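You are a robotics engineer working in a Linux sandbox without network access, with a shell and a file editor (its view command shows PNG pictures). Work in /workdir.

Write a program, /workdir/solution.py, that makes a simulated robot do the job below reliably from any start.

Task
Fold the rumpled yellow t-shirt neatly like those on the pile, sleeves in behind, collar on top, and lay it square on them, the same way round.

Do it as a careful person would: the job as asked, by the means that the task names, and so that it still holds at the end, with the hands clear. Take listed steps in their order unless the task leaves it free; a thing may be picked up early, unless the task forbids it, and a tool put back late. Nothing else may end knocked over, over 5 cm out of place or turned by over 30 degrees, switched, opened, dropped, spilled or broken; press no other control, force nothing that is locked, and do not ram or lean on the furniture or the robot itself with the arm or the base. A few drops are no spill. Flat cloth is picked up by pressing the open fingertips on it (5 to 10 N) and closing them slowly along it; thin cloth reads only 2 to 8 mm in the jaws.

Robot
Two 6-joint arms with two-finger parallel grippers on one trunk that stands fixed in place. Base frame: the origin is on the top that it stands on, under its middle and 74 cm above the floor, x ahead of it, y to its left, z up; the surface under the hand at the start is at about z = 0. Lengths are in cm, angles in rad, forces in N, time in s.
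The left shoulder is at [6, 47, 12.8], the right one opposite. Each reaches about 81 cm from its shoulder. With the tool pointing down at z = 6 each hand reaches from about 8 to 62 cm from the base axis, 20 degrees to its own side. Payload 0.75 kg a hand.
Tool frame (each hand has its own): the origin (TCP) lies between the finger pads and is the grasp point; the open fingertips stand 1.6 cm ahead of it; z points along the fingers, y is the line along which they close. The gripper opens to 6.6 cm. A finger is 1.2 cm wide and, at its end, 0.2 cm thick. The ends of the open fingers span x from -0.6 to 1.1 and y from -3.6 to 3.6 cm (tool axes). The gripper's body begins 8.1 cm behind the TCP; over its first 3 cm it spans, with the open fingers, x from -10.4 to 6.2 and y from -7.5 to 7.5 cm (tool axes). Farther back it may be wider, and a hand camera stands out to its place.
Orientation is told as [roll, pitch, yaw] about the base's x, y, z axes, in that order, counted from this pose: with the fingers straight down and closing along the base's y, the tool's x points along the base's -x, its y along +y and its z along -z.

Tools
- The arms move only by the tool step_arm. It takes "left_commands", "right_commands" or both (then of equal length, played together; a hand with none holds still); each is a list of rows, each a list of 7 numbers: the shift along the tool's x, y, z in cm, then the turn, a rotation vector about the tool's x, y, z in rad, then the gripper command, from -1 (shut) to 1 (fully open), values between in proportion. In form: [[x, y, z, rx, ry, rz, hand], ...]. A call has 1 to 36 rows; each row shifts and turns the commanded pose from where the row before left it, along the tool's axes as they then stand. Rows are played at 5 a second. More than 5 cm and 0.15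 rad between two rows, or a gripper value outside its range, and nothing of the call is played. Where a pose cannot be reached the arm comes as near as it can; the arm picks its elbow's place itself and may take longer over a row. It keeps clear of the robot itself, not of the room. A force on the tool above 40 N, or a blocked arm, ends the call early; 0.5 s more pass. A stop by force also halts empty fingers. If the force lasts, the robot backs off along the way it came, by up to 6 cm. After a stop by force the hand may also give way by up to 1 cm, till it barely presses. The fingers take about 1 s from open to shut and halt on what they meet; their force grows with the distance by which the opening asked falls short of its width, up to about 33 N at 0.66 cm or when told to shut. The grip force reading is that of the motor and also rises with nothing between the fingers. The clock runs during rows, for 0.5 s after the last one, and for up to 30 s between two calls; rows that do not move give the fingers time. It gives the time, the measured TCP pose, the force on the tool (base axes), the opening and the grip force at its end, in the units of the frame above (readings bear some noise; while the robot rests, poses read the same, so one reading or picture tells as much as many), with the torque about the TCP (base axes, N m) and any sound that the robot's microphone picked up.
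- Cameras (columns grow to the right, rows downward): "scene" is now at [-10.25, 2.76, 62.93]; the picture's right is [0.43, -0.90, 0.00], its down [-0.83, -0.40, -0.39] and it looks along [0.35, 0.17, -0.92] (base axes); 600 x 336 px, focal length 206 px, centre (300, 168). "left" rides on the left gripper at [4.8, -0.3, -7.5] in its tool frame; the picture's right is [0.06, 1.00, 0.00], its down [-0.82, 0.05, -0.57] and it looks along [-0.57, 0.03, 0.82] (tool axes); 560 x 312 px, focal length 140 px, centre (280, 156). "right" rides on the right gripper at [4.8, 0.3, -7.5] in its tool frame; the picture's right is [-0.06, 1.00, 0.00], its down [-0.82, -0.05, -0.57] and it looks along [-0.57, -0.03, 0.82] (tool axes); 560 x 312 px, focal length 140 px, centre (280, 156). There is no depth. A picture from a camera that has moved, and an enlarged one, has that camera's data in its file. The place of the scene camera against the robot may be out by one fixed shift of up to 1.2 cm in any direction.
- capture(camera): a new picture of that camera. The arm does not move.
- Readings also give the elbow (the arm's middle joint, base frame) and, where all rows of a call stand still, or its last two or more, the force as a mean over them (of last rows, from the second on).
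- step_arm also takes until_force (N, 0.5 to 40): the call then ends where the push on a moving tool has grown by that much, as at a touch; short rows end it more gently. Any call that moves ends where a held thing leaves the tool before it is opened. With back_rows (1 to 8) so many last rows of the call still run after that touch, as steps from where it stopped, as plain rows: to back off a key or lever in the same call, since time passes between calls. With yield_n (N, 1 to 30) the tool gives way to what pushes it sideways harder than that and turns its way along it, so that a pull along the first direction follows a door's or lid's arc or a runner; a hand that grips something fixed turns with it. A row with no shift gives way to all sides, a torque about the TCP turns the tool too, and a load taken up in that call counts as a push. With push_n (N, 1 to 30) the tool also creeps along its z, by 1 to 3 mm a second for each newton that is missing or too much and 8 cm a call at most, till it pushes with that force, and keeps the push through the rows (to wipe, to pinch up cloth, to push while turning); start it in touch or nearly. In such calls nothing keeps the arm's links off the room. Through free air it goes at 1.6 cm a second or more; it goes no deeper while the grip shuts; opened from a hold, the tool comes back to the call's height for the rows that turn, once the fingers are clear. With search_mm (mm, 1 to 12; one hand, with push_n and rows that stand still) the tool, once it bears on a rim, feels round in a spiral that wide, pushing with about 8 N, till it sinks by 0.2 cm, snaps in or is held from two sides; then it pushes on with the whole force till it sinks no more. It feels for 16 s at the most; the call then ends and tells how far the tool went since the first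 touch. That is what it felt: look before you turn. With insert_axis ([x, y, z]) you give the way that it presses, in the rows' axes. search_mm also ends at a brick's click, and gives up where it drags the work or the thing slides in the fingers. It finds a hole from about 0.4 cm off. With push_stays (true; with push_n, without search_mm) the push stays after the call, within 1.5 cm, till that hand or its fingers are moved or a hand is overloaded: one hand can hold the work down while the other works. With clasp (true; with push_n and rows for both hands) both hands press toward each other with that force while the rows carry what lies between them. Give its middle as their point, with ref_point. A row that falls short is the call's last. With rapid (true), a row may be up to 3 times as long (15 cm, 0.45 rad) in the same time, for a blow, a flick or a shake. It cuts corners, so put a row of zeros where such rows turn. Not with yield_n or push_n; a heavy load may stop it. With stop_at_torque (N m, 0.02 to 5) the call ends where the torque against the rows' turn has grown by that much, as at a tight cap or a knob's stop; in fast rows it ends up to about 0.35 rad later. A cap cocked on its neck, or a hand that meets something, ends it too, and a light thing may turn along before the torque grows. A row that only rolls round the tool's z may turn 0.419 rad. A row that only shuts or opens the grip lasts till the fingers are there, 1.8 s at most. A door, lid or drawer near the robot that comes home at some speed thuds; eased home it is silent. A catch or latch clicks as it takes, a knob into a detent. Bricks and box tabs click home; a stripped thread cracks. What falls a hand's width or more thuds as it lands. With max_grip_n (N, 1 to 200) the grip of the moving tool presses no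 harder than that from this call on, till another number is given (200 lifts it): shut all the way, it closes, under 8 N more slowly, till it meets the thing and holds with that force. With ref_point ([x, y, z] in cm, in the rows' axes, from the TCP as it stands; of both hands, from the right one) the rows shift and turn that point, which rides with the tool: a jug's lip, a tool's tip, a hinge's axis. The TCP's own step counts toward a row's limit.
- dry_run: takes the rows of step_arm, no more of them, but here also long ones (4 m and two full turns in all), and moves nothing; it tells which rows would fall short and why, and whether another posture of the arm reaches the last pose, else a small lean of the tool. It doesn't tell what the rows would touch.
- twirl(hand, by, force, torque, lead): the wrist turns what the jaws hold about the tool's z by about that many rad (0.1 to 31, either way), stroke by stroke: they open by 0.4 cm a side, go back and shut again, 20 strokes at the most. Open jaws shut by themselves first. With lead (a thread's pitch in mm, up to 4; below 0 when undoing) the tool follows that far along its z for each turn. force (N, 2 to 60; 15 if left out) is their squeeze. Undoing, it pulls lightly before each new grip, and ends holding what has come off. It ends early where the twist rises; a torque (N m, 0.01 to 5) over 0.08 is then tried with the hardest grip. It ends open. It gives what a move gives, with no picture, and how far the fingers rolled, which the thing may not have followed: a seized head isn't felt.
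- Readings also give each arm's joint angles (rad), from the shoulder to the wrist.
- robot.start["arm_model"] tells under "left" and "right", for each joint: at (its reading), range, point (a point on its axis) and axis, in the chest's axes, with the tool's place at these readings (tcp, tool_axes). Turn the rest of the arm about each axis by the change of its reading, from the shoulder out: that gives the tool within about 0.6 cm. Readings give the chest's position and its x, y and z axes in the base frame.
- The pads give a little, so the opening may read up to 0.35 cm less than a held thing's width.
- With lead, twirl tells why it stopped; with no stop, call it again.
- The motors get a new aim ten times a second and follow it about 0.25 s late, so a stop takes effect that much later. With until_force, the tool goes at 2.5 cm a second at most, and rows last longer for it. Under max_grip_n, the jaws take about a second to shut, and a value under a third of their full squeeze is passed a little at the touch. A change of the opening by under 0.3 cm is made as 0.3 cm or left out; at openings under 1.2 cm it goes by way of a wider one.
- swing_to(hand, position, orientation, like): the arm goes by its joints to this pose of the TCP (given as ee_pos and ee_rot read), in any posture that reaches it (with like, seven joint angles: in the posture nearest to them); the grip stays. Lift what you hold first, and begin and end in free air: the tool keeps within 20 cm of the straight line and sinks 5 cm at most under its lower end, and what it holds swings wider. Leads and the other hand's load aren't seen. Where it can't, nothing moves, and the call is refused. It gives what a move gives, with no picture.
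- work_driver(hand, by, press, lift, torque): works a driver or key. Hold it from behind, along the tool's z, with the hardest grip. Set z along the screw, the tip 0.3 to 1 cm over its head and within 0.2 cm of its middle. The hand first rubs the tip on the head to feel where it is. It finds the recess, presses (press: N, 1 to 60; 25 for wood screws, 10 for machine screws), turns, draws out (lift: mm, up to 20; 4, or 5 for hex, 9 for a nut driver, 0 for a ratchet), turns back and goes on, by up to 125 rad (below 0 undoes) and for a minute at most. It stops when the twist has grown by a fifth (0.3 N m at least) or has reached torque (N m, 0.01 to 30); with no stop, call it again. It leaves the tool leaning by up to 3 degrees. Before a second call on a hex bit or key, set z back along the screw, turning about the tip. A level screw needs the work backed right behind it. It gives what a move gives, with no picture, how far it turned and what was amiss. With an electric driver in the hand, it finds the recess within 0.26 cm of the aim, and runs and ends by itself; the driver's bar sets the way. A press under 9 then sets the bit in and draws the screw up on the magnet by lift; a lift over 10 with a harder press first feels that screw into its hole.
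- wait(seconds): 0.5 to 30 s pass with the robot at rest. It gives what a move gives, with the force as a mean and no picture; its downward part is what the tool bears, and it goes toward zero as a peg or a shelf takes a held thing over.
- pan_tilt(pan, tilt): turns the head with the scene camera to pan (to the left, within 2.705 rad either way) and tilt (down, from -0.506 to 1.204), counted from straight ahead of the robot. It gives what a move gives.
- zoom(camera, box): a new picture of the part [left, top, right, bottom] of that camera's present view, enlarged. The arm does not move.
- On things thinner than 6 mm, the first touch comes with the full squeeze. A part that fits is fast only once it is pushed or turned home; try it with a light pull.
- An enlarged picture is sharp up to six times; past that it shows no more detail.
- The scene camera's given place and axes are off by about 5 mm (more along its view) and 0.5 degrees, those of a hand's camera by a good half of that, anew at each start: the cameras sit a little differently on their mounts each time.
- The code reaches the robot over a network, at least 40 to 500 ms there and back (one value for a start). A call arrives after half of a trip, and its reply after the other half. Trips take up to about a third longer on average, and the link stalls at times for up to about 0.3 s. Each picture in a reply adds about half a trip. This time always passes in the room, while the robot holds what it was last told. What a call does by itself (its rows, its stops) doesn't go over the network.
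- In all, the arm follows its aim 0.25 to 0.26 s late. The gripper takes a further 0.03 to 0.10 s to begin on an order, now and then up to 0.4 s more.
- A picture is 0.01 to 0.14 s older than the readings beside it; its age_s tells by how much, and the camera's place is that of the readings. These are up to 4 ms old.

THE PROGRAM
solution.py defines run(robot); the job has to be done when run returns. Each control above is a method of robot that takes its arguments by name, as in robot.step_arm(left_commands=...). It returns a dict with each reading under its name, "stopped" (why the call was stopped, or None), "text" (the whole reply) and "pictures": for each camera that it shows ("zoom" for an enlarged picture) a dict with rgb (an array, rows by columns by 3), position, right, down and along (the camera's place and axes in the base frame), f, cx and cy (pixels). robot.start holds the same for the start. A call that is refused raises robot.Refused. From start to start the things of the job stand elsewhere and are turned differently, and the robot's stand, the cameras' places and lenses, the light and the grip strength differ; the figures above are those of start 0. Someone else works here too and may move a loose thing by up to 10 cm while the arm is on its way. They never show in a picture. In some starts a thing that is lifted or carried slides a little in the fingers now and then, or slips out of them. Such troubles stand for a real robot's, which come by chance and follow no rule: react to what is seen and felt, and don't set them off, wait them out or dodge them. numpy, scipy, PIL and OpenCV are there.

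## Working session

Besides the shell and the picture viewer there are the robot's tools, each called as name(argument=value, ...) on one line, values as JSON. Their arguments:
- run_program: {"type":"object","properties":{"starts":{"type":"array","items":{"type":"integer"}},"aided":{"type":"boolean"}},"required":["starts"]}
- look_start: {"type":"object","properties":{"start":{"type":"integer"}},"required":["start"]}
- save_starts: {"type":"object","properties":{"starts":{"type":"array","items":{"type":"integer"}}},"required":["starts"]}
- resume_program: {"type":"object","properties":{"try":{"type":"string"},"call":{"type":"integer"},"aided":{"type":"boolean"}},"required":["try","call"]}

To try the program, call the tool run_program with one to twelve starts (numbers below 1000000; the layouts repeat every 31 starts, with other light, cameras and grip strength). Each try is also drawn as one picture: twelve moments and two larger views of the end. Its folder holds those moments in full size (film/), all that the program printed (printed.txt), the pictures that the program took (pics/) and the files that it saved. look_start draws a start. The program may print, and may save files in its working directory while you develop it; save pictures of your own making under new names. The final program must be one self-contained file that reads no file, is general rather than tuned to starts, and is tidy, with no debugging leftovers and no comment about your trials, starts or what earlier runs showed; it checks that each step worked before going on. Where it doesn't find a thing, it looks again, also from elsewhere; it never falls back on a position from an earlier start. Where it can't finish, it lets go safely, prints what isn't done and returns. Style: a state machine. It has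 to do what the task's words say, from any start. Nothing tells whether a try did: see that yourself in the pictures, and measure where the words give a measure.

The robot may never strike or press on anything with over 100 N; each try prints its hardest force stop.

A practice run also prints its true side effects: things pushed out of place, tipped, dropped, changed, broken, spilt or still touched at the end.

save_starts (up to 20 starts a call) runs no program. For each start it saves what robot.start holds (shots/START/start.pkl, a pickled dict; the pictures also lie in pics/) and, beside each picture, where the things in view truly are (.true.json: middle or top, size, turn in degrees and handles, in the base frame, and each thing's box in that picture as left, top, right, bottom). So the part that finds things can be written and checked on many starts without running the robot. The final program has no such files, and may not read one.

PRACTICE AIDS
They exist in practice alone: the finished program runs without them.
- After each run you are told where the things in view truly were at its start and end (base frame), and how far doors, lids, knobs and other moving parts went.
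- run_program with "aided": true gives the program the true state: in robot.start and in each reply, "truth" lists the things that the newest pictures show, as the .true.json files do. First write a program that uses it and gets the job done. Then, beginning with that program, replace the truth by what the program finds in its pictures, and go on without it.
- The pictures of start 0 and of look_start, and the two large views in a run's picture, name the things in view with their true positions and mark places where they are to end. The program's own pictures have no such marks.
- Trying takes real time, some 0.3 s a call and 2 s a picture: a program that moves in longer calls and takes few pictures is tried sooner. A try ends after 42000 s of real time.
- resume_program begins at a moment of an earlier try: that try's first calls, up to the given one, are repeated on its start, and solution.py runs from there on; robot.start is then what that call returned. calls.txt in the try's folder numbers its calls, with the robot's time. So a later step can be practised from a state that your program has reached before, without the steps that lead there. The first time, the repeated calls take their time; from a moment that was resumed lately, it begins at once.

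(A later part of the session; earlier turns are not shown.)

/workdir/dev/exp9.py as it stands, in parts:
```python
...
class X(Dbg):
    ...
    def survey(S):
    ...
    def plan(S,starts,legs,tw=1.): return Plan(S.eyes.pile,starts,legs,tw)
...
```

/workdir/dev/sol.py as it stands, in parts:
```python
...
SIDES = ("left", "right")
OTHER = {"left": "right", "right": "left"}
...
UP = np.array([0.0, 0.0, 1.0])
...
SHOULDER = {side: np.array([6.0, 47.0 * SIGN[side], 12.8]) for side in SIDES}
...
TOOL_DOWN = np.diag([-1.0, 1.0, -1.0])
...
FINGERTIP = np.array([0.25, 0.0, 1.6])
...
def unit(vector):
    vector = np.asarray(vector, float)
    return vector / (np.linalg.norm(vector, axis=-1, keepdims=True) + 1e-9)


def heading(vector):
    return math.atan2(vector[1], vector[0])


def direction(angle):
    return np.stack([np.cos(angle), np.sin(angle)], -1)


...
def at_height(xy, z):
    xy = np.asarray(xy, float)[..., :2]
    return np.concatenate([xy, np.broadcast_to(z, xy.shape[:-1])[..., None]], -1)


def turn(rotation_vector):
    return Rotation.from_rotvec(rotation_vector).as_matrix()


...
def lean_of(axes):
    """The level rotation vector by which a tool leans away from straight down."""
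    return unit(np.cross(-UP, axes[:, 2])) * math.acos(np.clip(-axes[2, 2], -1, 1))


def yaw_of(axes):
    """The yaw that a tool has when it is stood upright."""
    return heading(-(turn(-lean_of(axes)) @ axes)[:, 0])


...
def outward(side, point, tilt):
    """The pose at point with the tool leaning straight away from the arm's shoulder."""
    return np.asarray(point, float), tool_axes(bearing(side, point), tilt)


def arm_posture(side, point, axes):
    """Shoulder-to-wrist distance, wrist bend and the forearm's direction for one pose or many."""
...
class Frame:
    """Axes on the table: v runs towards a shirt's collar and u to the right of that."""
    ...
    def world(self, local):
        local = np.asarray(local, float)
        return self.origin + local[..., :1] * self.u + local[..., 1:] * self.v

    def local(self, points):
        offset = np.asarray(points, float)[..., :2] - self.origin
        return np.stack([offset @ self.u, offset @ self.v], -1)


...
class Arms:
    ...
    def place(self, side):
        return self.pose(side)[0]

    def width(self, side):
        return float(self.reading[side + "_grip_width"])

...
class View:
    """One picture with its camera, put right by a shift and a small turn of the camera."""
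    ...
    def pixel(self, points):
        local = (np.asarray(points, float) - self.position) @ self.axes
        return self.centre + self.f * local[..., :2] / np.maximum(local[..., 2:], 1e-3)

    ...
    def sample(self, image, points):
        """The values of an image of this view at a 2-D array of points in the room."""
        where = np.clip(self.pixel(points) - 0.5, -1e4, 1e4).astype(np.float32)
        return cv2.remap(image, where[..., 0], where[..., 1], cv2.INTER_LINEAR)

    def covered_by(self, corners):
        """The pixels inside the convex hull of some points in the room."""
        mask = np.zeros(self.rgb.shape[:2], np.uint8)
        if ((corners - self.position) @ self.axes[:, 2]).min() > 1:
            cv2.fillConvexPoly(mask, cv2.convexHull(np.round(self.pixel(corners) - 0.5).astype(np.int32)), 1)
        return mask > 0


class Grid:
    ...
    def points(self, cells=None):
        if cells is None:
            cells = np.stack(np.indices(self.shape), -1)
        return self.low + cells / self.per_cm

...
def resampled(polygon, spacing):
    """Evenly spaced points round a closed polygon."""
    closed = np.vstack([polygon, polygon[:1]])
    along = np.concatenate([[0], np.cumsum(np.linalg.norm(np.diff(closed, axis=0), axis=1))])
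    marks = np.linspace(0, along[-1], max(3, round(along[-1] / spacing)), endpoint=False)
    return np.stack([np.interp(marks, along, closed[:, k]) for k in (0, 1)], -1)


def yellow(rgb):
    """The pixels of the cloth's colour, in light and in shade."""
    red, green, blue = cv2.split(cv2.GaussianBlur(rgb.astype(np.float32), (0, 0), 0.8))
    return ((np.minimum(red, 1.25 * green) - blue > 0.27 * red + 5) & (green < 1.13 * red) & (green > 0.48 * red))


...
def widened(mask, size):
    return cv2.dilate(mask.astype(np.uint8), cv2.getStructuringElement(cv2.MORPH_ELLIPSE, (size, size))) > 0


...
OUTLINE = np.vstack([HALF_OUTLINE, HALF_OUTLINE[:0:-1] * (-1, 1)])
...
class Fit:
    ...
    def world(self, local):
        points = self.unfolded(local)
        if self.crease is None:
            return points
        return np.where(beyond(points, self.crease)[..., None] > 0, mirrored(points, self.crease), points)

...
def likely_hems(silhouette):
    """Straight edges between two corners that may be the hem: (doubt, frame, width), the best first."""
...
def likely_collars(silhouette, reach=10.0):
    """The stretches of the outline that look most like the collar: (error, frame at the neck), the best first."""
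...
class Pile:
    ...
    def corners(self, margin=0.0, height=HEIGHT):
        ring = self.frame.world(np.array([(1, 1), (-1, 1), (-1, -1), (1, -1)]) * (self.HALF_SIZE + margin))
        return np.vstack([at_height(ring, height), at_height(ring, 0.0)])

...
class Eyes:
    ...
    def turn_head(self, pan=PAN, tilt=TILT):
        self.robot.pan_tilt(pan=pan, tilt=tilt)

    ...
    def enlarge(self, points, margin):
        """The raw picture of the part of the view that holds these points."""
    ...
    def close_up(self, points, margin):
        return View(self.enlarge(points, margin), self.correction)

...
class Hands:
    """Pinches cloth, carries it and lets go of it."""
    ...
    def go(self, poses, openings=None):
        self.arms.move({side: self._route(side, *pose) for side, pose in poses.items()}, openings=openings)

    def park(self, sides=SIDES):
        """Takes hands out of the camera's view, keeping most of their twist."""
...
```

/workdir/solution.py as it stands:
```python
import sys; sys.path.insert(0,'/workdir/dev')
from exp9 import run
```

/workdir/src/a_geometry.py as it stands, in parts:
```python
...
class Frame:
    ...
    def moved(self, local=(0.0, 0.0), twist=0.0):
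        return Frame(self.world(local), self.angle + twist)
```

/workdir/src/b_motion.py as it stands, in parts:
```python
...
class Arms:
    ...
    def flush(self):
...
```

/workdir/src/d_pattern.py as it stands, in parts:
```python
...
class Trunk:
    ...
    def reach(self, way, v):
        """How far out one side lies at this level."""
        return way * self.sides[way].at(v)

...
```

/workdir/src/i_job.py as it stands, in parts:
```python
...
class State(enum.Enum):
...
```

```bash
cd /workdir; cat > dev/layer.py <<'E'


# ================================================================ development layer
import os, re, sys, time, traceback
np.set_printoptions(precision=1, suppress=True, linewidth=220)


class Spy:
    def __init__(S, r): S.r = r; S.start = r.start; S.Refused = r.Refused; S.n = 0; S.t = r.start.get('time', 0); S.last = None; S.slow = 0
    def __getattr__(S, k):
        f = getattr(S.r, k)
        def g(**a):
            t = time.time(); o = f(**a); S.n += 1; dt = time.time() - t
            if dt > 330: print('   SLOW', S.n, k, '%.1f s sim %.0f s real' % (o.get('time', S.t) - S.t, dt), flush=True)
            S.t = o.get('time', S.t)
            if k in ('step_arm', 'swing_to'):
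                S.last = o; extra = [l for l in o.get('text', '').split('\n') if not re.match(r'(time|left_|right_|chest|head|left joints|right joints)', l)]
                if extra: print('   TEXT', S.n, ' / '.join(extra)[:330], flush=True)
            return o
        return g


class Canvas:
    def __init__(S, view, frame, half=32, ppc=7, z=0.4):
        S.f = frame; S.half = half; S.ppc = ppc; t = (np.arange(2 * half * ppc) + .5) / ppc - half
        S.im = view.sample(view.rgb, at_height(S.f.world(np.stack(np.meshgrid(t, -t), -1)), z))[..., ::-1].copy()
    def px(S, p): l = S.f.local(p); return np.round(np.stack([l[..., 0] + S.half, S.half - l[..., 1]], -1) * S.ppc - .5).astype(np.int32)
    def dot(S, p, col, r=3):
        for q in np.atleast_2d(S.px(np.array(p))): cv2.circle(S.im, tuple(map(int, q)), r, col, -1)


class DevHands(Hands):
    def _press_and_shut(S, points, depth):
        a = S.arms; L = []; flush = a.flush
        def logged(): flush(); L.append({s: (a.place(s) - p, a.lag(s)[2], a.reading[s + '_ft_force'][2]) for s, p in points.items()})
        L.append({s: (a.place(s) - p, a.lag(s)[2], a.reading[s + '_ft_force'][2]) for s, p in points.items()}); a.flush = logged; t = S.job.robot.t
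        try: super()._press_and_shut(points, depth)
        finally: a.flush = flush
        for s, p in points.items():
            print('     press %s r=%.0f tilt=%.0f' % (s[0], np.linalg.norm((p - SHOULDER[s])[:2]), np.degrees(np.linalg.norm(lean_of(a.aim[s][1])))), ' > '.join('z%.1f lag%.1f F%.0f' % (l[s][0][2] + p[2], l[s][1], l[s][2]) for l in L), 'err', L[-1][s][0][:2], 'w=%.2f' % a.width(s), '%.1fs' % (S.job.robot.t - t), flush=True)
            S.job.dots.append((a.place(s), (0, 0, 255)))
    def carry(S, leg, speed, rest=0):
        super().carry(leg, speed, rest); a = S.arms; j = S.job
        if j.V.get('verbose'): print('     carry', j.clock(), ' | '.join('%s %s lag%s w%.2f q%s' % (s[0], a.place(s), a.lag(s), a.width(s), np.array(a.reading[s + '_joint angles'])[[0, 1, 3, 4, 5, 6]]) for s in leg))
        if rest and j.last_move is State.LAY_ON_PILE and not j.puppet: j.snap('above', (a.place('left') + a.place('right')) / 2 - 11 * UP, 18, [OTHER[j.survey.pile_side], j.survey.pile_side])
    def lay(S, leg, speed, exact=1):
        super().lay(leg, speed, exact); a = S.arms; j = S.job
        print('     laid', j.clock(), ' | '.join('%s err%s w%.2f' % (s[0], a.place(s) - leg[s][-1][0], a.width(s)) for s in leg), flush=True); j.dots = j.dots[-2:] * (j.last_move is State.FOLD_SECOND_SIDE) + [(a.place(s), (255, 0, 0)) for s in leg]
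        if j.last_move is State.LAY_ON_PILE and not j.puppet: j.snap('onpile')


class Dev(Job):
    def __init__(S, robot, V, puppet=None):
        super().__init__(Spy(robot)); S.V = V; S.hands = DevHands(S.arms); S.hands.job = S; S.t0 = time.time(); S.k = 0; S.dots = []; S.puppet = puppet
        for k, v in V.items():
            for o in (S, S.hands):
                if hasattr(o, k): setattr(o, k, v)
            if k in globals(): globals()[k] = np.array(v) if isinstance(v, list) else v
        for st in State: setattr(S, st.value, S.wrap(st, getattr(S, st.value)))
    def clock(S): return '[%d] %.0fs/%.0f' % (S.robot.n, S.robot.t, time.time() - S.t0)
    def wrap(S, st, f):
        def g():
            if st is not State.ASSESS: print(S.clock(), st.name, flush=True)
            try: r = f()
            except (Setback, S.robot.Refused):
                a = S.arms; print('   SETBACK', S.clock(), ' | '.join('%s %s w%.2f q%s' % (s[0], a.place(s), a.width(s), np.array(a.reading[s + '_joint angles'])[[0, 1, 3, 4, 5, 6]]) for s in SIDES), flush=True)
                if not S.puppet: S.snap('setback')
                raise
            if S.puppet: S.puppet.after(st, S)
            return r
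        return g
    def save(S, tag, im): S.k += 1; cv2.imwrite(f'd{S.k:02d}_{tag}.png', im)
    def snap(S, tag, pt=None, m=20, hands=()):
        e = S.eyes
        if pt is None: S.save(tag, S.robot.capture(camera='scene')['pictures']['scene']['rgb'][:, 130:470, ::-1].copy())
        else: S.save(tag, e.enlarge(np.array([pt + m * UP * .7, pt - m * UP * .7]), m * .6)['rgb'][:, 132:468, ::-1].copy())
        for s in hands: S.save(tag + '_' + s, S.robot.capture(camera=s)['pictures'][s]['rgb'][:, 100:460, ::-1].copy())
    def calibrate(S):
        if S.puppet: S.eyes.turn_head(); S.hands.go(Hands.REST, dict.fromkeys(SIDES, 0.0)); S.eyes.calibrated = True; return State.ASSESS
        r = super().calibrate(); print('   cal', [round(float(x), 4) for x in S.eyes.correction]); return r
    def _cheapest(S, options):
        best = min(options, key=lambda o: o[0] + o[1].cost); p = best[1]
        print('   plan', [(round(float(o[0]), 1), round(o[1].cost, 1)) for o in options], [(x.world((0, -21)).round().tolist(), round(math.degrees(x.angle))) if isinstance(x, Frame) else x for x in best[2:]],
              {s[0]: [(round(math.degrees(yaw_of(R))), round(math.degrees(np.linalg.norm(lean_of(R))))) for _, R in [p.starts[s]] + [l[s][-1] for l in p.legs]] for s in p.starts}, flush=True)
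        S.plan = p
        if S.puppet: S.puppet.planned(S, best)
        return super()._cheapest(options)
    def _draw_trail(S):
        r = super()._draw_trail()
        if S.puppet: S.puppet.trail(*r)
        return r
    def assess(S):
        S.trunk = None; folded = S.folded; first = S.survey is None; r = super().assess(); s = S.sight; t = S.trunk
        if first: print('   pile', S.eyes.pile.frame.origin, '%.0f' % math.degrees(S.eyes.pile.frame.angle), 'strips', {f'{k[0]}{k[1][0]}': (round(c, 1), F.world((0, -21)).round().tolist(), round(math.degrees(F.angle))) for k, (c, F) in S.survey.strips.items()})
        o = '%s look area %.0f print %.0f' % (S.clock(), s.silhouette.area, len(s.print) / 36)
        if not S.folded: o += ' collar %.2f hems %s' % (likely_collars(s.silhouette)[0][0], [round(h[0], 1) for h in likely_hems(s.silhouette)[:2]])
        if t: o += ' | folded %s len %.1f top %.1f hem(r %.2f s %.2f) ' % (folded, t.length, t.top, t.hem.roughness, t.hem.slope) + ' '.join('side%d(%.1f..%.1f r %.2f b %.1f)' % (w, t.reach(w, -5), t.reach(w, -40), e.roughness, e.bulge) for w, e in t.sides.items()) + ' print %s' % t.frame.local(s.print_middle)
        print(o, flush=True)
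        if t:
            C = Canvas(s.view, t.frame.moved((0, -21)), 26, 9, .8)
            for u in (-9.45, 9.45): C.dot(t.frame.world([(u, v) for v in range(-44, 3, 3)]), (255, 255, 255), 1)
            C.dot(t.frame.origin, (0, 255, 0), 2)
        else: C = Canvas(s.view, Frame(s.silhouette.centre, 0))
        for p, c in S.dots[-4:]: C.dot(p[:2], c)
        S.dots = []; S.save('look_' + r.value, C.im); return r
    def check_pile(S):
        r = super().check_pile()
        if not S.puppet:
            e = S.eyes; e.capture(); Pf = e.pile.frame; v = e.close_up(at_height(Pf.origin, 7), 17); C = Canvas(v, Pf, 20, 11, 8); C.dot(resampled(e.pile.corners()[:4, :2], 1.5), (0, 0, 255), 1); S.save('end', C.im)
            print('   END pile', [round(float(x), 2) for x in (*Pf.origin, Pf.angle)], r)
        return r
    def done(S):
        super().done()
        if not S.puppet:
            s = S.survey.pile_side; q = at_height(S.eyes.pile.frame.origin, 7); S.hands.go({s: outward(s, q + at_height(10 * unit((SHOULDER[s] - q)[:2]), 9), .9)})
            S.save('side', S.robot.capture(camera=s)['pictures'][s]['rgb'][:, 124:436, ::-1].copy()); S.hands.park()


def run(robot):
    out = sys.stdout; sys.stdout = open('log.txt', 'w'); no = int((re.findall(r'start(\d+)', os.getcwd()) or [0])[-1]); V = {**BASE, **VAR.get(no % 31, {})}; print(VAR.get(no % 31))
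    puppet = Puppet(robot, True, V) if V.get('air') else None; job = Dev(puppet or robot, V, puppet)
    try: job.run()
    except Exception: traceback.print_exc(file=sys.stdout); print('CRASH', job.clock())
    print('FINISHED', job.clock(), 'setbacks', job.setbacks); sys.stdout.flush(); sys.stdout = out
E
cat > dev/puppet.py <<'E'


class Puppet:
    """Paints a make-believe shirt into the pictures and lifts low poses clear of the real one."""
    def __init__(S, r, air, V):
        S.r = r; S.air = air; S.V = V; S.Refused = r.Refused; S.shape = None; S.mark = None; S.cmd = {}; S.shut = {}; S.start = S.fix(dict(r.start)); S.heap = None
        for s in SIDES: S.sync(s, S.start)
    def up(S, p): return p + UP * 9 * np.clip(1 - p[2] / 25, 0, 1) * S.air
    def down(S, p): return p - UP * 9 * np.clip(1 - (p[2] - 9) / 16, 0, 1) * S.air
    def axes(S, o, s): return Rotation.from_euler('xyz', o[s + '_ee_rot']).as_matrix() @ TOOL_DOWN
    def sync(S, s, o): S.cmd[s] = np.array(o[s + '_ee_pos'], float), S.axes(o, s)
    def fix(S, o):
        for s in SIDES:
            if s + '_ee_pos' in o: o[s + '_ee_pos'] = S.down(np.array(o[s + '_ee_pos'], float)).tolist()
            if S.shut.get(s) and s + '_grip_width' in o: o[s + '_grip_width'] = .3
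        return o
    def pan_tilt(S, **k): return S.fix(S.r.pan_tilt(**k))
    def wait(S, **k):
        o = S.fix(S.r.wait(**k))
        for s in SIDES: S.sync(s, o)
        return o
    def swing_to(S, **k):
        o = S.fix(S.r.swing_to(**k)); S.cmd[k['hand']] = np.array(k['position']), Rotation.from_euler('xyz', k['orientation']).as_matrix() @ TOOL_DOWN; return o
    def step_arm(S, **k):
        for s in SIDES:
            rows = []
            for r in k.get(s + '_commands', []):
                p, R = S.cmd[s]; q = p + R @ r[:3]; d = R.T @ (S.up(q) - S.up(p)); rows.append([*d.tolist(), *r[3:]]); S.cmd[s] = q, R @ turn(r[3:6]); S.shut[s] = r[6] == -1
            if rows: k[s + '_commands'] = rows
        return S.fix(S.r.step_arm(**k))
    def paint(S, p):
        p = dict(p); v = View(p); im = v.rgb.copy()
        if S.shape is not None:
            m = widened(yellow(im) & ~v.covered_by(S.pile.corners(1.2)), 9) & ~v.covered_by(S.pile.corners(1.2)); ring = widened(m, 15) & ~m & ~v.covered_by(S.pile.corners(1.2))
            if m.any(): im[widened(m, 9) & ~v.covered_by(S.pile.corners(1.2))] = np.median(im[ring], 0)
            for poly in S.shape: cv2.fillPoly(im, [np.round(16 * (v.pixel(at_height(poly, .5)) - .5)).astype(np.int32)], (220, 170, 50), cv2.LINE_AA, 4)
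            if S.mark is not None: cv2.fillPoly(im, [v.pixel(at_height(S.mark + 4.4 * direction(np.linspace(0, 6.28, 30)), .5)).astype(np.int32)], (200, 60, 120))
        p['rgb'] = im; return p
    def capture(S, **k): o = S.fix(S.r.capture(**k)); o['pictures'] = {c: S.paint(p) for c, p in o['pictures'].items()}; return o
    def zoom(S, **k): o = S.fix(S.r.zoom(**k)); o['pictures'] = {c: S.paint(p) for c, p in o['pictures'].items()}; return o
    def planned(S, job, best): S.pile = job.eyes.pile
    def trail(S, side, F): S.first = side; S.mark = None; S.shape = [F.world([(-1, 0), (1, 0), (7, -25), (5, -41), (0, -45), (-7, -30)])]
    def after(S, st, job):
        G = job.laid_in; O = resampled(OUTLINE, .4)
        if st is State.SHAKE_OUT:
            e = {s: job.plan.legs[-1][s][-1][0][:2] for s in SIDES}; a, b = e[S.first], e[OTHER[S.first]]; back = unit(job.plan.legs[-1][S.first][0][0][:2] - a)
            g = 1 if np.cross(at_height(b - a, 0), at_height(back, 0))[2] > 0 else -1; c, h = np.array([-23. * g, -12]), np.array([13.5 * g, -41.5])
            F = Frame((0, 0), heading(b - a) - heading(Frame((0, 0), 0).world(h - c))); F = Frame((a + b) / 2 - F.world((c + h) / 2), F.angle); W = F.world(O); d = (W - a) @ back
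            S.shape = [W - np.minimum(d, 0)[:, None] * back, W - (np.maximum(d, 0) + 2 * np.minimum(d, 0))[:, None] * back]; S.mark = F.world((0, -12)) if g > 0 else None; S.flip = g < 0
        elif st in (State.LAY_BY_SHOULDERS, State.LAY_BY_HEM):
            if st is State.LAY_BY_SHOULDERS and (S.flip or S.V.get('hem')): O[:, 1] = np.minimum(O[:, 1], -4)
            S.shape = [G.world(O)]; S.mark = G.world((0, -14.6))
        elif st in (State.FOLD_FIRST_SIDE, State.FOLD_SECOND_SIDE):
            for w in job.folded: O[:, 0] = w * np.minimum(w * O[:, 0], 9.45)
            S.shape = [G.world(O)]; S.mark = G.world((0, -14.6))
        elif st is State.LAY_ON_PILE: S.shape = []; S.mark = None
E
cat > dev/build.py <<'E'
import glob,sys
s=''.join(open(f).read() for f in sorted(glob.glob('/workdir/src/*.py')))
open('/workdir/dev/sol.py','w').write(s)
d=s+''.join(open('/workdir/dev/'+f).read() for f in('layer.py','puppet.py','variants.py'))
open('/workdir/dev/devsol.py','w').write(d)
if 'dev' in sys.argv: open('/workdir/solution.py','w').write(d)
if 'final' in sys.argv: open('/workdir/solution.py','w').write(s)
E
cat > dev/variants.py <<'E'


BASE = dict(air=1, verbose=1, TIME_LIMIT=260, MOST_SETBACKS=3)
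VAR = {}
E
cat > dev/fake.py <<'E'
# kinematic stand-in robot for smoke tests: replays given pictures
import sys,pickle,numpy as np,cv2,json,glob; sys.path.insert(0,'/workdir/dev')
from sol import *
def scene(s):
    f=glob.glob(f'/workdir/runs/006_start{s}/D.pkl')
    if f: return pickle.load(open(f[0],'rb'))['scene']
    f=f'/workdir/scenes/{s}.png'; d=json.load(open(f[:-4]+'.json')); d['rgb']=cv2.imread(f)[...,::-1].copy(); return d
class Fake:
    class Refused(Exception): pass
    def __init__(S,s):
        S.start=pickle.load(open(f'/workdir/shots/{s}/start.pkl','rb')); S.P=scene(s); S.R={k:v for k,v in S.start.items() if k not in('pictures','text')}; S.t=0
    def out(S,**k): return {**S.R,'time':S.t,'stopped':None,'text':'time',**k}
    def pan_tilt(S,pan,tilt): return S.out()
    def wait(S,seconds): return S.out()
    def swing_to(S,hand,position,orientation,like=None): S.R[hand+'_ee_pos']=position; S.R[hand+'_ee_rot']=orientation; return S.out()
    def capture(S,camera): return S.out(pictures={camera:dict(S.P)})
    def zoom(S,camera,box):
        p=dict(S.P); k=min(600/(box[2]-box[0]),336/(box[3]-box[1])); c=np.array([box[0]+box[2],box[1]+box[3]])/2; t=np.array([300,168])-k*c
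        p['rgb']=cv2.warpAffine(p['rgb'],np.array([[k,0,t[0]],[0,k,t[1]]]),(600,336)); p['f']*=k; p['cx']=p['cx']*k+t[0]; p['cy']=p['cy']*k+t[1]
        return S.out(pictures={'zoom':p})
    def step_arm(S,**k):
        for s in SIDES:
            rows=k.get(s+'_commands')
            if not rows: continue
            assert len(rows)<=36
            p=np.array(S.R[s+'_ee_pos'],float); R=Rotation.from_euler('xyz',S.R[s+'_ee_rot']).as_matrix()@TOOL_DOWN
            for r in rows:
                assert np.linalg.norm(r[:3])<=5 and np.linalg.norm(r[3:6])<=.15 and -1<=r[6]<=1,r
                p=p+R@r[:3]; R=R@turn(r[3:6]); sp=arm_posture(s,p+R@FINGERTIP,R)[0]; assert sp<59.8,(s,p,sp)
            S.R[s+'_ee_pos']=p.tolist(); S.R[s+'_ee_rot']=Rotation.from_matrix(R@TOOL_DOWN).as_euler('xyz').tolist(); S.R[s+'_grip_width']=max(.3,(rows[-1][6]+1)*3.3); n=len(rows)
        S.t+=n*.2+.7; return S.out()
if __name__=='__main__':
    import devsol as D,os,time
    for s in sys.argv[1].split(','):
        os.makedirs(f'/workdir/runs/fake_start{s}',exist_ok=True); os.chdir(f'/workdir/runs/fake_start{s}'); os.system('rm -f d*.png')
        V={**D.BASE,'verbose':0,**eval(sys.argv[2] if len(sys.argv)>2 else '{}')}; p=D.Puppet(Fake(int(s)),False,V); j=D.Dev(p,V,p); print('=====',s); j.run()
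E
python dev/build.py; time python dev/fake.py 30 2>&1 | cut -c1-300
```

```text
===== 30
[0] 0s/0 CALIBRATE
   pile [ 19.8 -19.2] -29 strips {'1l': (5.9, [34.0, 12.0], 38), '1r': (18.5, [31.0, 10.0], -82), '-1l': (8.8, [28.0, 14.0], 60), '-1r': (11.2, [31.0, 16.0], -60)}
[4] 1s/0 look area 363 print 0 collar 0.31 hems [48.9, 53.6]
[4] 1s/1 SHAKE_OUT
   plan [(0.7, 0.3), (5.9, 0.6)] ['left', ([34.0, 23.0], 53)] {'l': [(-73, 0), (-66, 84), (-35, 36)]}
     press l r=47 tilt=0 z3.0 lag0.0 F0 > z-0.1 lag0.0 F0 > z-0.7 lag0.0 F0 err [-0.  0.] w=0.30 3.0s
   plan [(2.2, 0.3), (11.3, 0.2)] [] {'l': [(-35, 36), (-17, 48), (-13, 12)], 'r': [(44, 5), (61, 36), (69, 12)]}
     press r r=55 tilt=5 z2.9 lag-0.0 F-1 > z-0.2 lag-0.0 F-1 > z-0.8 lag-0.0 F-1 err [0. 0.] w=0.30 3.0s
[21] 37s/2 look area 1073 print 62 collar 0.14 hems [16.2, 19.1] | folded () len 41.4 top 2.0 hem(r 3.45 s -1.29) side-1(26.2..1.1 r 0.06 b 0.1) side1(14.7..5.0 r 1.21 b 4.6) print [ -3.2 -11.7]
[21] 37s/2 LAY_BY_SHOULDERS
   plan [(240.7, 1932.5), (9.9, 1.3)] [([30.0, 12.0], 7)] {'l': [(-44, 10), (-48, 24), (-37, 12)], 'r': [(65, 50), (59, 48), (54, 36)]}
     press l r=36 tilt=10 z2.9 lag-0.0 F0 > z-0.2 lag-0.0 F0 > z-0.8 lag-0.0 F0 err [0. 0.] w=0.30 3.0s
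     press r r=72 tilt=50 z2.9 lag0.0 F-1 > z-0.2 lag0.0 F-1 > z-0.8 lag0.0 F-1 err [0. 0.] w=0.30 3.0s
[32] 61s/3 look area 1471 print 63 collar 0.16 hems [0.2, 16.6] | folded () len 43.5 top 0.6 hem(r 0.04 s -0.00) side-1(15.2..15.4 r 0.04 b 0.1) side1(16.1..15.2 r 0.38 b 0.2) print [  0.2 -14.8]
[32] 61s/3 FOLD_FIRST_SIDE
   plan [(6.1, 2.2), (19.8, 4.1), (11.8, 8.8), (105.5, 540.3)] [1, ([34.0, 12.0], 38)] {'l': [(6, 25), (29, 12), (23, 12)], 'r': [(9, 0), (46, 84), (56, 24)]}
     press l r=60 tilt=25 z2.9 lag0.0 F0 > z-0.2 lag0.0 F0 > z-0.8 lag0.0 F0 err [0. 0.] w=0.30 3.0s
     press r r=47 tilt=0 z2.9 lag0.0 F-1 > z-0.2 lag0.0 F-1 > z-0.8 lag0.0 F-1 err [0. 0.] w=0.30 3.0s
     laid [39] 79s/4 l err[ 0. -0. -0.] w0.30 | r err[-0.  0.  0.] w0.30
[42] 84s/5 look area 1153 print 63 | folded (1,) len 43.5 top 0.7 hem(r 0.03 s 0.00) side-1(15.4..15.3 r 0.03 b 0.1) side1(9.6..9.7 r 0.04 b 0.1) print [  0.1 -14.8]
[42] 84s/5 FOLD_SECOND_SIDE
   plan [(0.0, 0.5), (165.7, 2232.4)] [] {'l': [(37, 0), (33, 24), (32, 12)], 'r': [(38, 5), (40, 0), (43, 0)]}
     press l r=40 tilt=0 z2.9 lag-0.0 F0 > z-0.2 lag-0.0 F0 > z-0.8 lag-0.0 F0 err [0. 0.] w=0.30 3.0s
     press r r=55 tilt=5 z2.9 lag0.0 F-1 > z-0.2 lag0.0 F-1 > z-0.8 lag0.0 F-1 err [0. 0.] w=0.30 3.0s
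     laid [48] 97s/5 l err[-0.  0.  0.] w0.30 | r err[ 0. -0.  0.] w0.30
[52] 103s/6 look area 833 print 62 | folded (1, -1) len 43.5 top 0.7 hem(r 0.03 s 0.00) side-1(9.6..9.6 r 0.03 b 0.1) side1(9.4..9.5 r 0.04 b 0.1) print [ -0.1 -14.8]
[52] 103s/6 LAY_ON_PILE
   plan [(0.0, 5.3)] [] {'l': [(-52, 30), (-51, 36), (-115, 84), (-111, 36)], 'r': [(119, 45), (120, 72), (54, 48), (53, 36)]}
     press l r=37 tilt=30 z3.1 lag0.0 F0 > z0.0 lag0.0 F0 > z-0.6 lag0.0 F0 err [-0.  0.] w=0.30 3.0s
     press r r=62 tilt=45 z3.1 lag0.0 F-1 > z0.0 lag0.0 F-1 > z-0.6 lag0.0 F-1 err [ 0. -0.] w=0.30 3.0s
     laid [62] 126s/7 l err[-0.  0.  0.] w0.30 | r err[ 0. -0.  0.] w0.30
[62] 126s/7 CHECK_PILE
[64] 132s/7 DONE
The shirt lies folded on the pile.
real	0m7.799s
user	0m6.985s
sys	0m0.458s
```

```bash
cd /workdir; ls; ls src dev runs | head -120; wc -l src/*.py
```

```text
dev
old
pics
runs
shots
solution.py
src
start0
view
dev:
__pycache__
build.py
corr.pkl
devsol.py
draw.py
exp7.py
exp8.py
exp9.py
fake.py
fits007.pkl
layer.py
layouts.py
lib.py
mkset.py
mont.py
puppet.py
set007.pkl
set010.pkl
sheet.py
sol.py
spy.py
t_cal.py
t_collar.py
t_fit.py
t_show.py
t_tab.py
tipcal.py
variants.py

runs:
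003_start0
004_start12
005_start12
005_start13
005_start14
005_start16
006_start0
006_start1
006_start10
006_start13
006_start18
006_start19
006_start2
006_start23
006_start25
006_start28
006_start30
006_start5
007_start12
007_start13
007_start14
007_start16
007_start17
007_start19
007_start2
007_start25
007_start30
007_start43
007_start44
007_start5
008_start12
009_start16
010_start0
010_start11
010_start14
010_start15
010_start2
010_start21
010_start24
010_start25
010_start28
010_start4
010_start5
010_start9
011_start12
011_start14
011_start15
011_start2
011_start21
011_start24
011_start25
011_start28
011_start30
011_start4
011_start5
011_start9
fake_start30

src:
a_geometry.py
b_motion.py
c_vision.py
d_pattern.py
e_room.py
f_plan.py
g_hands.py
h_survey.py
i_job.py
  156 src/a_geometry.py
  113 src/b_motion.py
  116 src/c_vision.py
  120 src/d_pattern.py
  212 src/e_room.py
  133 src/f_plan.py
  105 src/g_hands.py
  183 src/h_survey.py
  379 src/i_job.py
 1517 total
```

```bash
cd /workdir; cat src/a_geometry.py src/b_motion.py src/c_vision.py
```

```text
import enum
import itertools
import math

import cv2
import numpy as np
from scipy.optimize import least_squares
from scipy.spatial.transform import Rotation, Slerp

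SIDES = ("left", "right")
OTHER = {"left": "right", "right": "left"}
SIGN = {"left": 1.0, "right": -1.0}
UP = np.array([0.0, 0.0, 1.0])
QUARTER = math.pi / 2

# The robot (cm, rad).
SHOULDER = {side: np.array([6.0, 47.0 * SIGN[side], 12.8]) for side in SIDES}
UPPER_ARM, FOREARM, HAND = 30.6, 30.0, 21.6
WRIST_REACH, WRIST_BEND, STOOP = 59.0, 2.08, 1.2
TOOL_DOWN = np.diag([-1.0, 1.0, -1.0])
FULL_OPENING = 6.6
FINGERTIP = np.array([0.25, 0.0, 1.6])
GRIPPER_HULL = np.array(
    [[6.2, 0, -7], [2.5, 7.5, -8.1], [2.5, -7.5, -8.1], [-2.5, 7.5, -8.1], [-2.5, -7.5, -8.1],
     [2.5, 0, -8.1], [2, 4, -4], [2, -4, -4], [-10.4, 2.5, -8.1], [-10.4, -2.5, -8.1],
     [-13, 0, -12], [4, 0, -14], [4, 4, -20], [4, -4, -20]]) - FINGERTIP
POST_FOOT, POST_TOP = np.array([1.0, 0.0, 0.0]), np.array([-16.0, 0.0, 52.0])
HEAD, HEAD_RADIUS = np.array([-14.0, 0.0, 61.0]), 9.0
POST_RADIUS, POST_FOOT_RADIUS, ARM_FOOT_RADIUS = 2.5, 5.0, 10.7


class Setback(Exception):
    """A step did not work; the job looks again and goes on from what it sees."""


# ---------------------------------------------------------------- geometry

def unit(vector):
    vector = np.asarray(vector, float)
    return vector / (np.linalg.norm(vector, axis=-1, keepdims=True) + 1e-9)


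def heading(vector):
    return math.atan2(vector[1], vector[0])


def direction(angle):
    return np.stack([np.cos(angle), np.sin(angle)], -1)


def wrapped(angle, period=2 * math.pi):
    return (angle + period / 2) % period - period / 2


def at_height(xy, z):
    xy = np.asarray(xy, float)[..., :2]
    return np.concatenate([xy, np.broadcast_to(z, xy.shape[:-1])[..., None]], -1)


def turn(rotation_vector):
    return Rotation.from_rotvec(rotation_vector).as_matrix()


def turn_between(start, end):
    """The rotation vector, in the axes of start, that leads from start to end."""
    return Rotation.from_matrix(start.T @ end).as_rotvec()


def tool_axes(yaw, tilt):
    """The tool leaning by tilt towards yaw, its fingers closing level and across yaw."""
    yaw, tilt = np.broadcast_arrays(yaw, tilt)
    ahead, sine, cosine = at_height(direction(yaw), 0.0), np.sin(tilt)[..., None], np.cos(tilt)[..., None]
    return np.stack([-cosine * ahead - sine * UP, np.cross(UP, ahead), sine * ahead - cosine * UP], -1)


def lean_of(axes):
    """The level rotation vector by which a tool leans away from straight down."""
    return unit(np.cross(-UP, axes[:, 2])) * math.acos(np.clip(-axes[2, 2], -1, 1))


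def yaw_of(axes):
    """The yaw that a tool has when it is stood upright."""
    return heading(-(turn(-lean_of(axes)) @ axes)[:, 0])


def bearing(side, point):
    return heading(np.asarray(point)[:2] - SHOULDER[side][:2])


def outward(side, point, tilt):
    """The pose at point with the tool leaning straight away from the arm's shoulder."""
    return np.asarray(point, float), tool_axes(bearing(side, point), tilt)


def arm_posture(side, point, axes):
    """Shoulder-to-wrist distance, upper arm's stoop, wrist's bend and forearm's direction for poses."""
    wrist = point - HAND * axes[..., 2] - SHOULDER[side]
    span = np.linalg.norm(wrist, axis=-1)
    inner = np.arccos(np.clip((span ** 2 + FOREARM ** 2 - UPPER_ARM ** 2) / (2 * span * FOREARM), -1, 1))
    slope = np.arctan2(np.hypot(wrist[..., 0], wrist[..., 1]), wrist[..., 2])
    forearm = at_height(unit(wrist[..., :2]) * np.sin(slope + inner)[..., None], np.cos(slope + inner))
    return span, slope - inner, np.arccos(np.clip((forearm * axes[..., 2]).sum(-1), -1, 1)), forearm


def within_reach(side, point, axes):
    """The nearest pose that the arm holds without stretching out or overbending its wrist."""
    for _ in range(400):
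        span, stoop, bend, _ = arm_posture(side, point, axes)
        if span <= WRIST_REACH and stoop <= STOOP and bend <= WRIST_BEND:
            break
        away = unit(point - SHOULDER[side])
        if axes[:, 2] @ away > 0.9:
            point = point - 0.1 * away
        else:
            axes = turn(0.01 * unit(np.cross(axes[:, 2], away))) @ axes
    return point, axes


def post_distance(points):
    """The distance of points from the head and the post that carries it."""
    along = POST_TOP - POST_FOOT
    share = np.clip((points - POST_FOOT) @ along / (along @ along), 0, 1)
    return np.minimum(np.linalg.norm(points - POST_FOOT - share[..., None] * along, axis=-1) - POST_RADIUS,
                      np.linalg.norm(points - HEAD, axis=-1) - HEAD_RADIUS)


def excess(values):
    """The squares of what lies above zero."""
    return np.maximum(values, 0) ** 2


def box_distance(local, half_size):
    """Signed distance of points from a rectangle about the origin."""
    beyond = np.abs(local) - half_size
    return np.linalg.norm(np.maximum(beyond, 0), axis=-1) + np.minimum(beyond.max(-1), 0)


class Frame:
    """Axes on the table: v runs towards a shirt's collar and u to the right of that."""

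    def __init__(self, origin, angle):
        self.origin = np.asarray(origin, float)
        self.angle = float(angle)
        self.v = direction(self.angle)
        self.u = np.array([self.v[1], -self.v[0]])

    def world(self, local):
        local = np.asarray(local, float)
        return self.origin + local[..., :1] * self.u + local[..., 1:] * self.v

    def local(self, points):
        offset = np.asarray(points, float)[..., :2] - self.origin
        return np.stack([offset @ self.u, offset @ self.v], -1)

    def moved(self, local=(0.0, 0.0), twist=0.0):
        return Frame(self.world(local), self.angle + twist)


# ---------------------------------------------------------------- motion

class Arms:
    """Moves both hands through poses, each the fingertips' place and the tool's axes in the base frame.

    Rows are queued, and flush() plays them in short calls.
    """

    ROW_SHIFT, ROW_TURN, ROWS_PER_CALL = 4.5, 0.14, 18
    LARGEST_LAG = 4.5

    def __init__(self, robot):
        self.robot = robot
        self.reading = robot.start
        self.rows = []
        self.aim = {side: self.pose(side) for side in SIDES}
        self.opening = {side: self.width(side) for side in SIDES}

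    def pose(self, side):
        axes = Rotation.from_euler("xyz", self.reading[side + "_ee_rot"]).as_matrix() @ TOOL_DOWN
        return np.array(self.reading[side + "_ee_pos"], float) + axes @ FINGERTIP, axes

    def place(self, side):
        return self.pose(side)[0]

    def lag(self, side):
        """How far the soft joints have left a hand from its aim."""
        return self.place(side) - self.aim[side][0]

    def width(self, side):
        return float(self.reading[side + "_grip_width"])

    def holds_cloth(self, side):
        return self.opening[side] == 0 and 0.04 < self.width(side) < 2.5

    def resync(self):
        """Starts afresh from where the hands are measured to be."""
        self.rows = []
        self.reading = self.robot.wait(seconds=0.5)
        self.aim = {side: self.pose(side) for side in SIDES}
        self.opening = {side: 0.0 if self.width(side) < 1.2 else self.width(side) for side in SIDES}

    def step(self, poses=None, openings=None):
        """Queues one row."""
        row = {}
        for side in SIDES:
            (point, axes), opening = self.aim[side], self.opening[side]
            self.aim[side] = next_point, next_axes = (poses or {}).get(side, (point, axes))
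            self.opening[side] = (openings or {}).get(side, opening)
            shift = next_point - point - (next_axes - axes) @ FINGERTIP
            grip = min(2 * self.opening[side] / FULL_OPENING - 1, 1)
            command = [float(value) for value in (*(axes.T @ shift), *turn_between(axes, next_axes), grip)]
            row[side] = command, next_point, side in (poses or {}) or side in (openings or {})
        self.rows.append(row)

    def pause(self, sides, rows):
        for _ in range(rows):
            self.step({side: self.aim[side] for side in sides})

    def flush(self):
        while self.rows:
            size = math.ceil(len(self.rows) / math.ceil(len(self.rows) / self.ROWS_PER_CALL))
            part, self.rows = self.rows[:size], self.rows[size:]
            sides = [side for side in SIDES if any(row[side][2] for row in part)]
            self.reading = self.robot.step_arm(**{side + "_commands": [row[side][0] for row in part] for side in sides})
            if self.reading["stopped"]:
                raise Setback("a move was stopped: " + str(self.reading["stopped"]))
            if any(np.linalg.norm(self.place(side) - part[-1][side][1]) > self.LARGEST_LAG for side in sides):
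                raise Setback("a hand fell short of its pose")

    def queue(self, ways, speed=ROW_SHIFT, openings=None):
        """Queues the hands' lists of (point, axes or None) to be gone through together, at speed cm a row."""
        here = {side: self.aim[side] for side in ways}
        fine = []
        for index in range(max(map(len, ways.values()))):
            goal = {}
            for side, way in ways.items():
                point, axes = way[min(index, len(way) - 1)]
                goal[side] = np.asarray(point, float), here[side][1] if axes is None else axes
            count = 1 + int(8 * self._rows_needed(here, goal, speed))
            fine += [{side: within_reach(side, *pose) for side, pose in poses.items()}
                     for poses in self._between(here, goal, count)]
            here = goal
        for poses, following in zip(fine, fine[1:] + [None]):
            if following is None or self._rows_needed(self.aim, following, speed) > 1:
                count = 1 + int(self._rows_needed(self.aim, poses, self.ROW_SHIFT))
                for row in self._between(self.aim, poses, count):
                    self.step(row, openings)

    def move(self, ways, speed=ROW_SHIFT, openings=None):
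        self.queue(ways, speed, openings)
        self.flush()

    @staticmethod
    def _between(starts, ends, count):
        lines = {side: (*starts[side], point - starts[side][0], turn_between(starts[side][1], axes))
                 for side, (point, axes) in ends.items()}
        return [{side: (point + share * shift, axes @ turn(share * twist))
                 for side, (point, axes, shift, twist) in lines.items()} for share in np.arange(1, count + 1) / count]

    def _rows_needed(self, starts, ends, speed):
        return max(max(np.linalg.norm(point - starts[side][0]) / speed,
                       np.linalg.norm(turn_between(starts[side][1], axes)) / self.ROW_TURN)
                   for side, (point, axes) in ends.items())

    def swing(self, side, point, axes):
        """Goes to a pose by the joints, which frees a stuck arm and makes its aim exact again."""
        angles = Rotation.from_matrix(axes @ TOOL_DOWN).as_euler("xyz")
        self.reading = self.robot.swing_to(hand=side, position=(point - axes @ FINGERTIP).tolist(),
                                           orientation=angles.tolist(), like=[0.0, -0.3, 0.0, 1.7, 0.0, 1.7, 0.0])
        self.aim[side] = (point, axes) if np.linalg.norm(self.place(side) - point) < 3 else self.pose(side)


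# ---------------------------------------------------------------- pictures

class View:
    """One picture with its camera, put right by a shift and a small turn of the camera."""

    def __init__(self, picture, correction=np.zeros(6)):
        self.rgb = np.asarray(picture["rgb"])
        self.position = np.asarray(picture["position"], float) + correction[:3]
        self.axes = np.array([picture[key] for key in ("right", "down", "along")], float).T @ turn(correction[3:])
        self.f = float(picture["f"])
        self.centre = np.array([picture["cx"], picture["cy"]], float)

    def pixel(self, points):
        local = (np.asarray(points, float) - self.position) @ self.axes
        return self.centre + self.f * local[..., :2] / np.maximum(local[..., 2:], 1e-3)

    def ray(self, pixels):
        return unit(at_height((np.asarray(pixels, float) - self.centre) / self.f, 1.0) @ self.axes.T)

    def on_plane(self, pixels, point, normal):
        rays = self.ray(pixels)
        return self.position + rays * (((point - self.position) @ normal) / (rays @ normal))[..., None]

    def sample(self, image, points):
        """The values of an image of this view at a 2-D array of points in the room."""
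        where = np.clip(self.pixel(points) - 0.5, -1e4, 1e4).astype(np.float32)
        return cv2.remap(image, where[..., 0], where[..., 1], cv2.INTER_LINEAR)

    def covered_by(self, corners):
        """The pixels inside the convex hull of some points in the room."""
        mask = np.zeros(self.rgb.shape[:2], np.uint8)
        if ((corners - self.position) @ self.axes[:, 2]).min() > 1:
            cv2.fillConvexPoly(mask, cv2.convexHull(np.round(self.pixel(corners) - 0.5).astype(np.int32)), 1)
        return mask > 0


class Grid:
    """A raster over a rectangle of a plane; rows run along the first coordinate."""

    def __init__(self, low, high, per_cm):
        self.low, self.per_cm = np.asarray(low, float), per_cm
        self.shape = tuple(np.ceil((np.asarray(high) - self.low) * per_cm).astype(int))

    def points(self, cells=None):
        if cells is None:
            cells = np.stack(np.indices(self.shape), -1)
        return self.low + cells / self.per_cm

    def cells(self, points):
        return (np.asarray(points, float)[..., :2] - self.low) * self.per_cm

    def filled(self, polygon):
        mask = np.zeros(self.shape, np.uint8)
        cv2.fillPoly(mask, [np.round(16 * self.cells(polygon)[:, ::-1]).astype(np.int32)], 1, shift=4)
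        return mask > 0


class Region:
    """A patch of a plane, with its outline and the signed distance from it (negative inside)."""

    def __init__(self, grid, mask):
        self.grid, self.mask = grid, mask
        inside = mask.astype(np.uint8)
        outer = cv2.distanceTransform(1 - inside, cv2.DIST_L2, cv2.DIST_MASK_PRECISE)
        inner = cv2.distanceTransform(inside, cv2.DIST_L2, cv2.DIST_MASK_PRECISE)
        self.field = cv2.GaussianBlur(np.where(mask, 0.5 - inner, outer - 0.5) / grid.per_cm, (0, 0), 0.8)
        contour = max(cv2.findContours(inside, cv2.RETR_EXTERNAL, cv2.CHAIN_APPROX_NONE)[0], key=len)
        self.outline = resampled(grid.points(contour[:, 0, ::-1]), 0.25)
        self.area = mask.sum() / grid.per_cm ** 2
        self.centre = grid.points(np.argwhere(mask).mean(0))

    def distance(self, points):
        cells = self.grid.cells(points)
        held = np.clip(cells, 0, np.array(self.grid.shape) - 1.001)
        whole = held.astype(int)
        i, j = whole[..., 0], whole[..., 1]
        a, b = held[..., 0] - i, held[..., 1] - j
        field = self.field
        return ((field[i, j] * (1 - b) + field[i, j + 1] * b) * (1 - a)
                + (field[i + 1, j] * (1 - b) + field[i + 1, j + 1] * b) * a
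                + np.abs(cells - held).sum(-1) / self.grid.per_cm)

    def nearest_edge(self, point):
        return self.outline[np.linalg.norm(self.outline - point, axis=1).argmin()]


def resampled(polygon, spacing):
    """Evenly spaced points round a closed polygon."""
    closed = np.vstack([polygon, polygon[:1]])
    along = np.concatenate([[0], np.cumsum(np.linalg.norm(np.diff(closed, axis=0), axis=1))])
    marks = np.linspace(0, along[-1], max(3, round(along[-1] / spacing)), endpoint=False)
    return np.stack([np.interp(marks, along, closed[:, k]) for k in (0, 1)], -1)


def yellow(rgb):
    """The pixels of the cloth's colour, in light and in shade."""
    red, green, blue = cv2.split(cv2.GaussianBlur(rgb.astype(np.float32), (0, 0), 0.8))
    return ((np.minimum(red, 1.25 * green) - blue > 0.27 * red + 5) & (green < 1.13 * red) & (green > 0.48 * red))


def opened(mask, size):
    kernel = cv2.getStructuringElement(cv2.MORPH_ELLIPSE, (size, size))
    return cv2.morphologyEx(mask.astype(np.uint8), cv2.MORPH_OPEN, kernel) > 0


def widened(mask, size):
    return cv2.dilate(mask.astype(np.uint8), cv2.getStructuringElement(cv2.MORPH_ELLIPSE, (size, size))) > 0


def patches(mask, least=1):
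    """The connected parts of a mask with their holes filled, the largest first."""
    contours = cv2.findContours(mask.astype(np.uint8), cv2.RETR_EXTERNAL, cv2.CHAIN_APPROX_NONE)[0]
    return [cv2.drawContours(np.zeros(mask.shape, np.uint8), [contour], -1, 1, cv2.FILLED) > 0
            for contour in sorted(contours, key=cv2.contourArea, reverse=True) if cv2.contourArea(contour) >= least]
```

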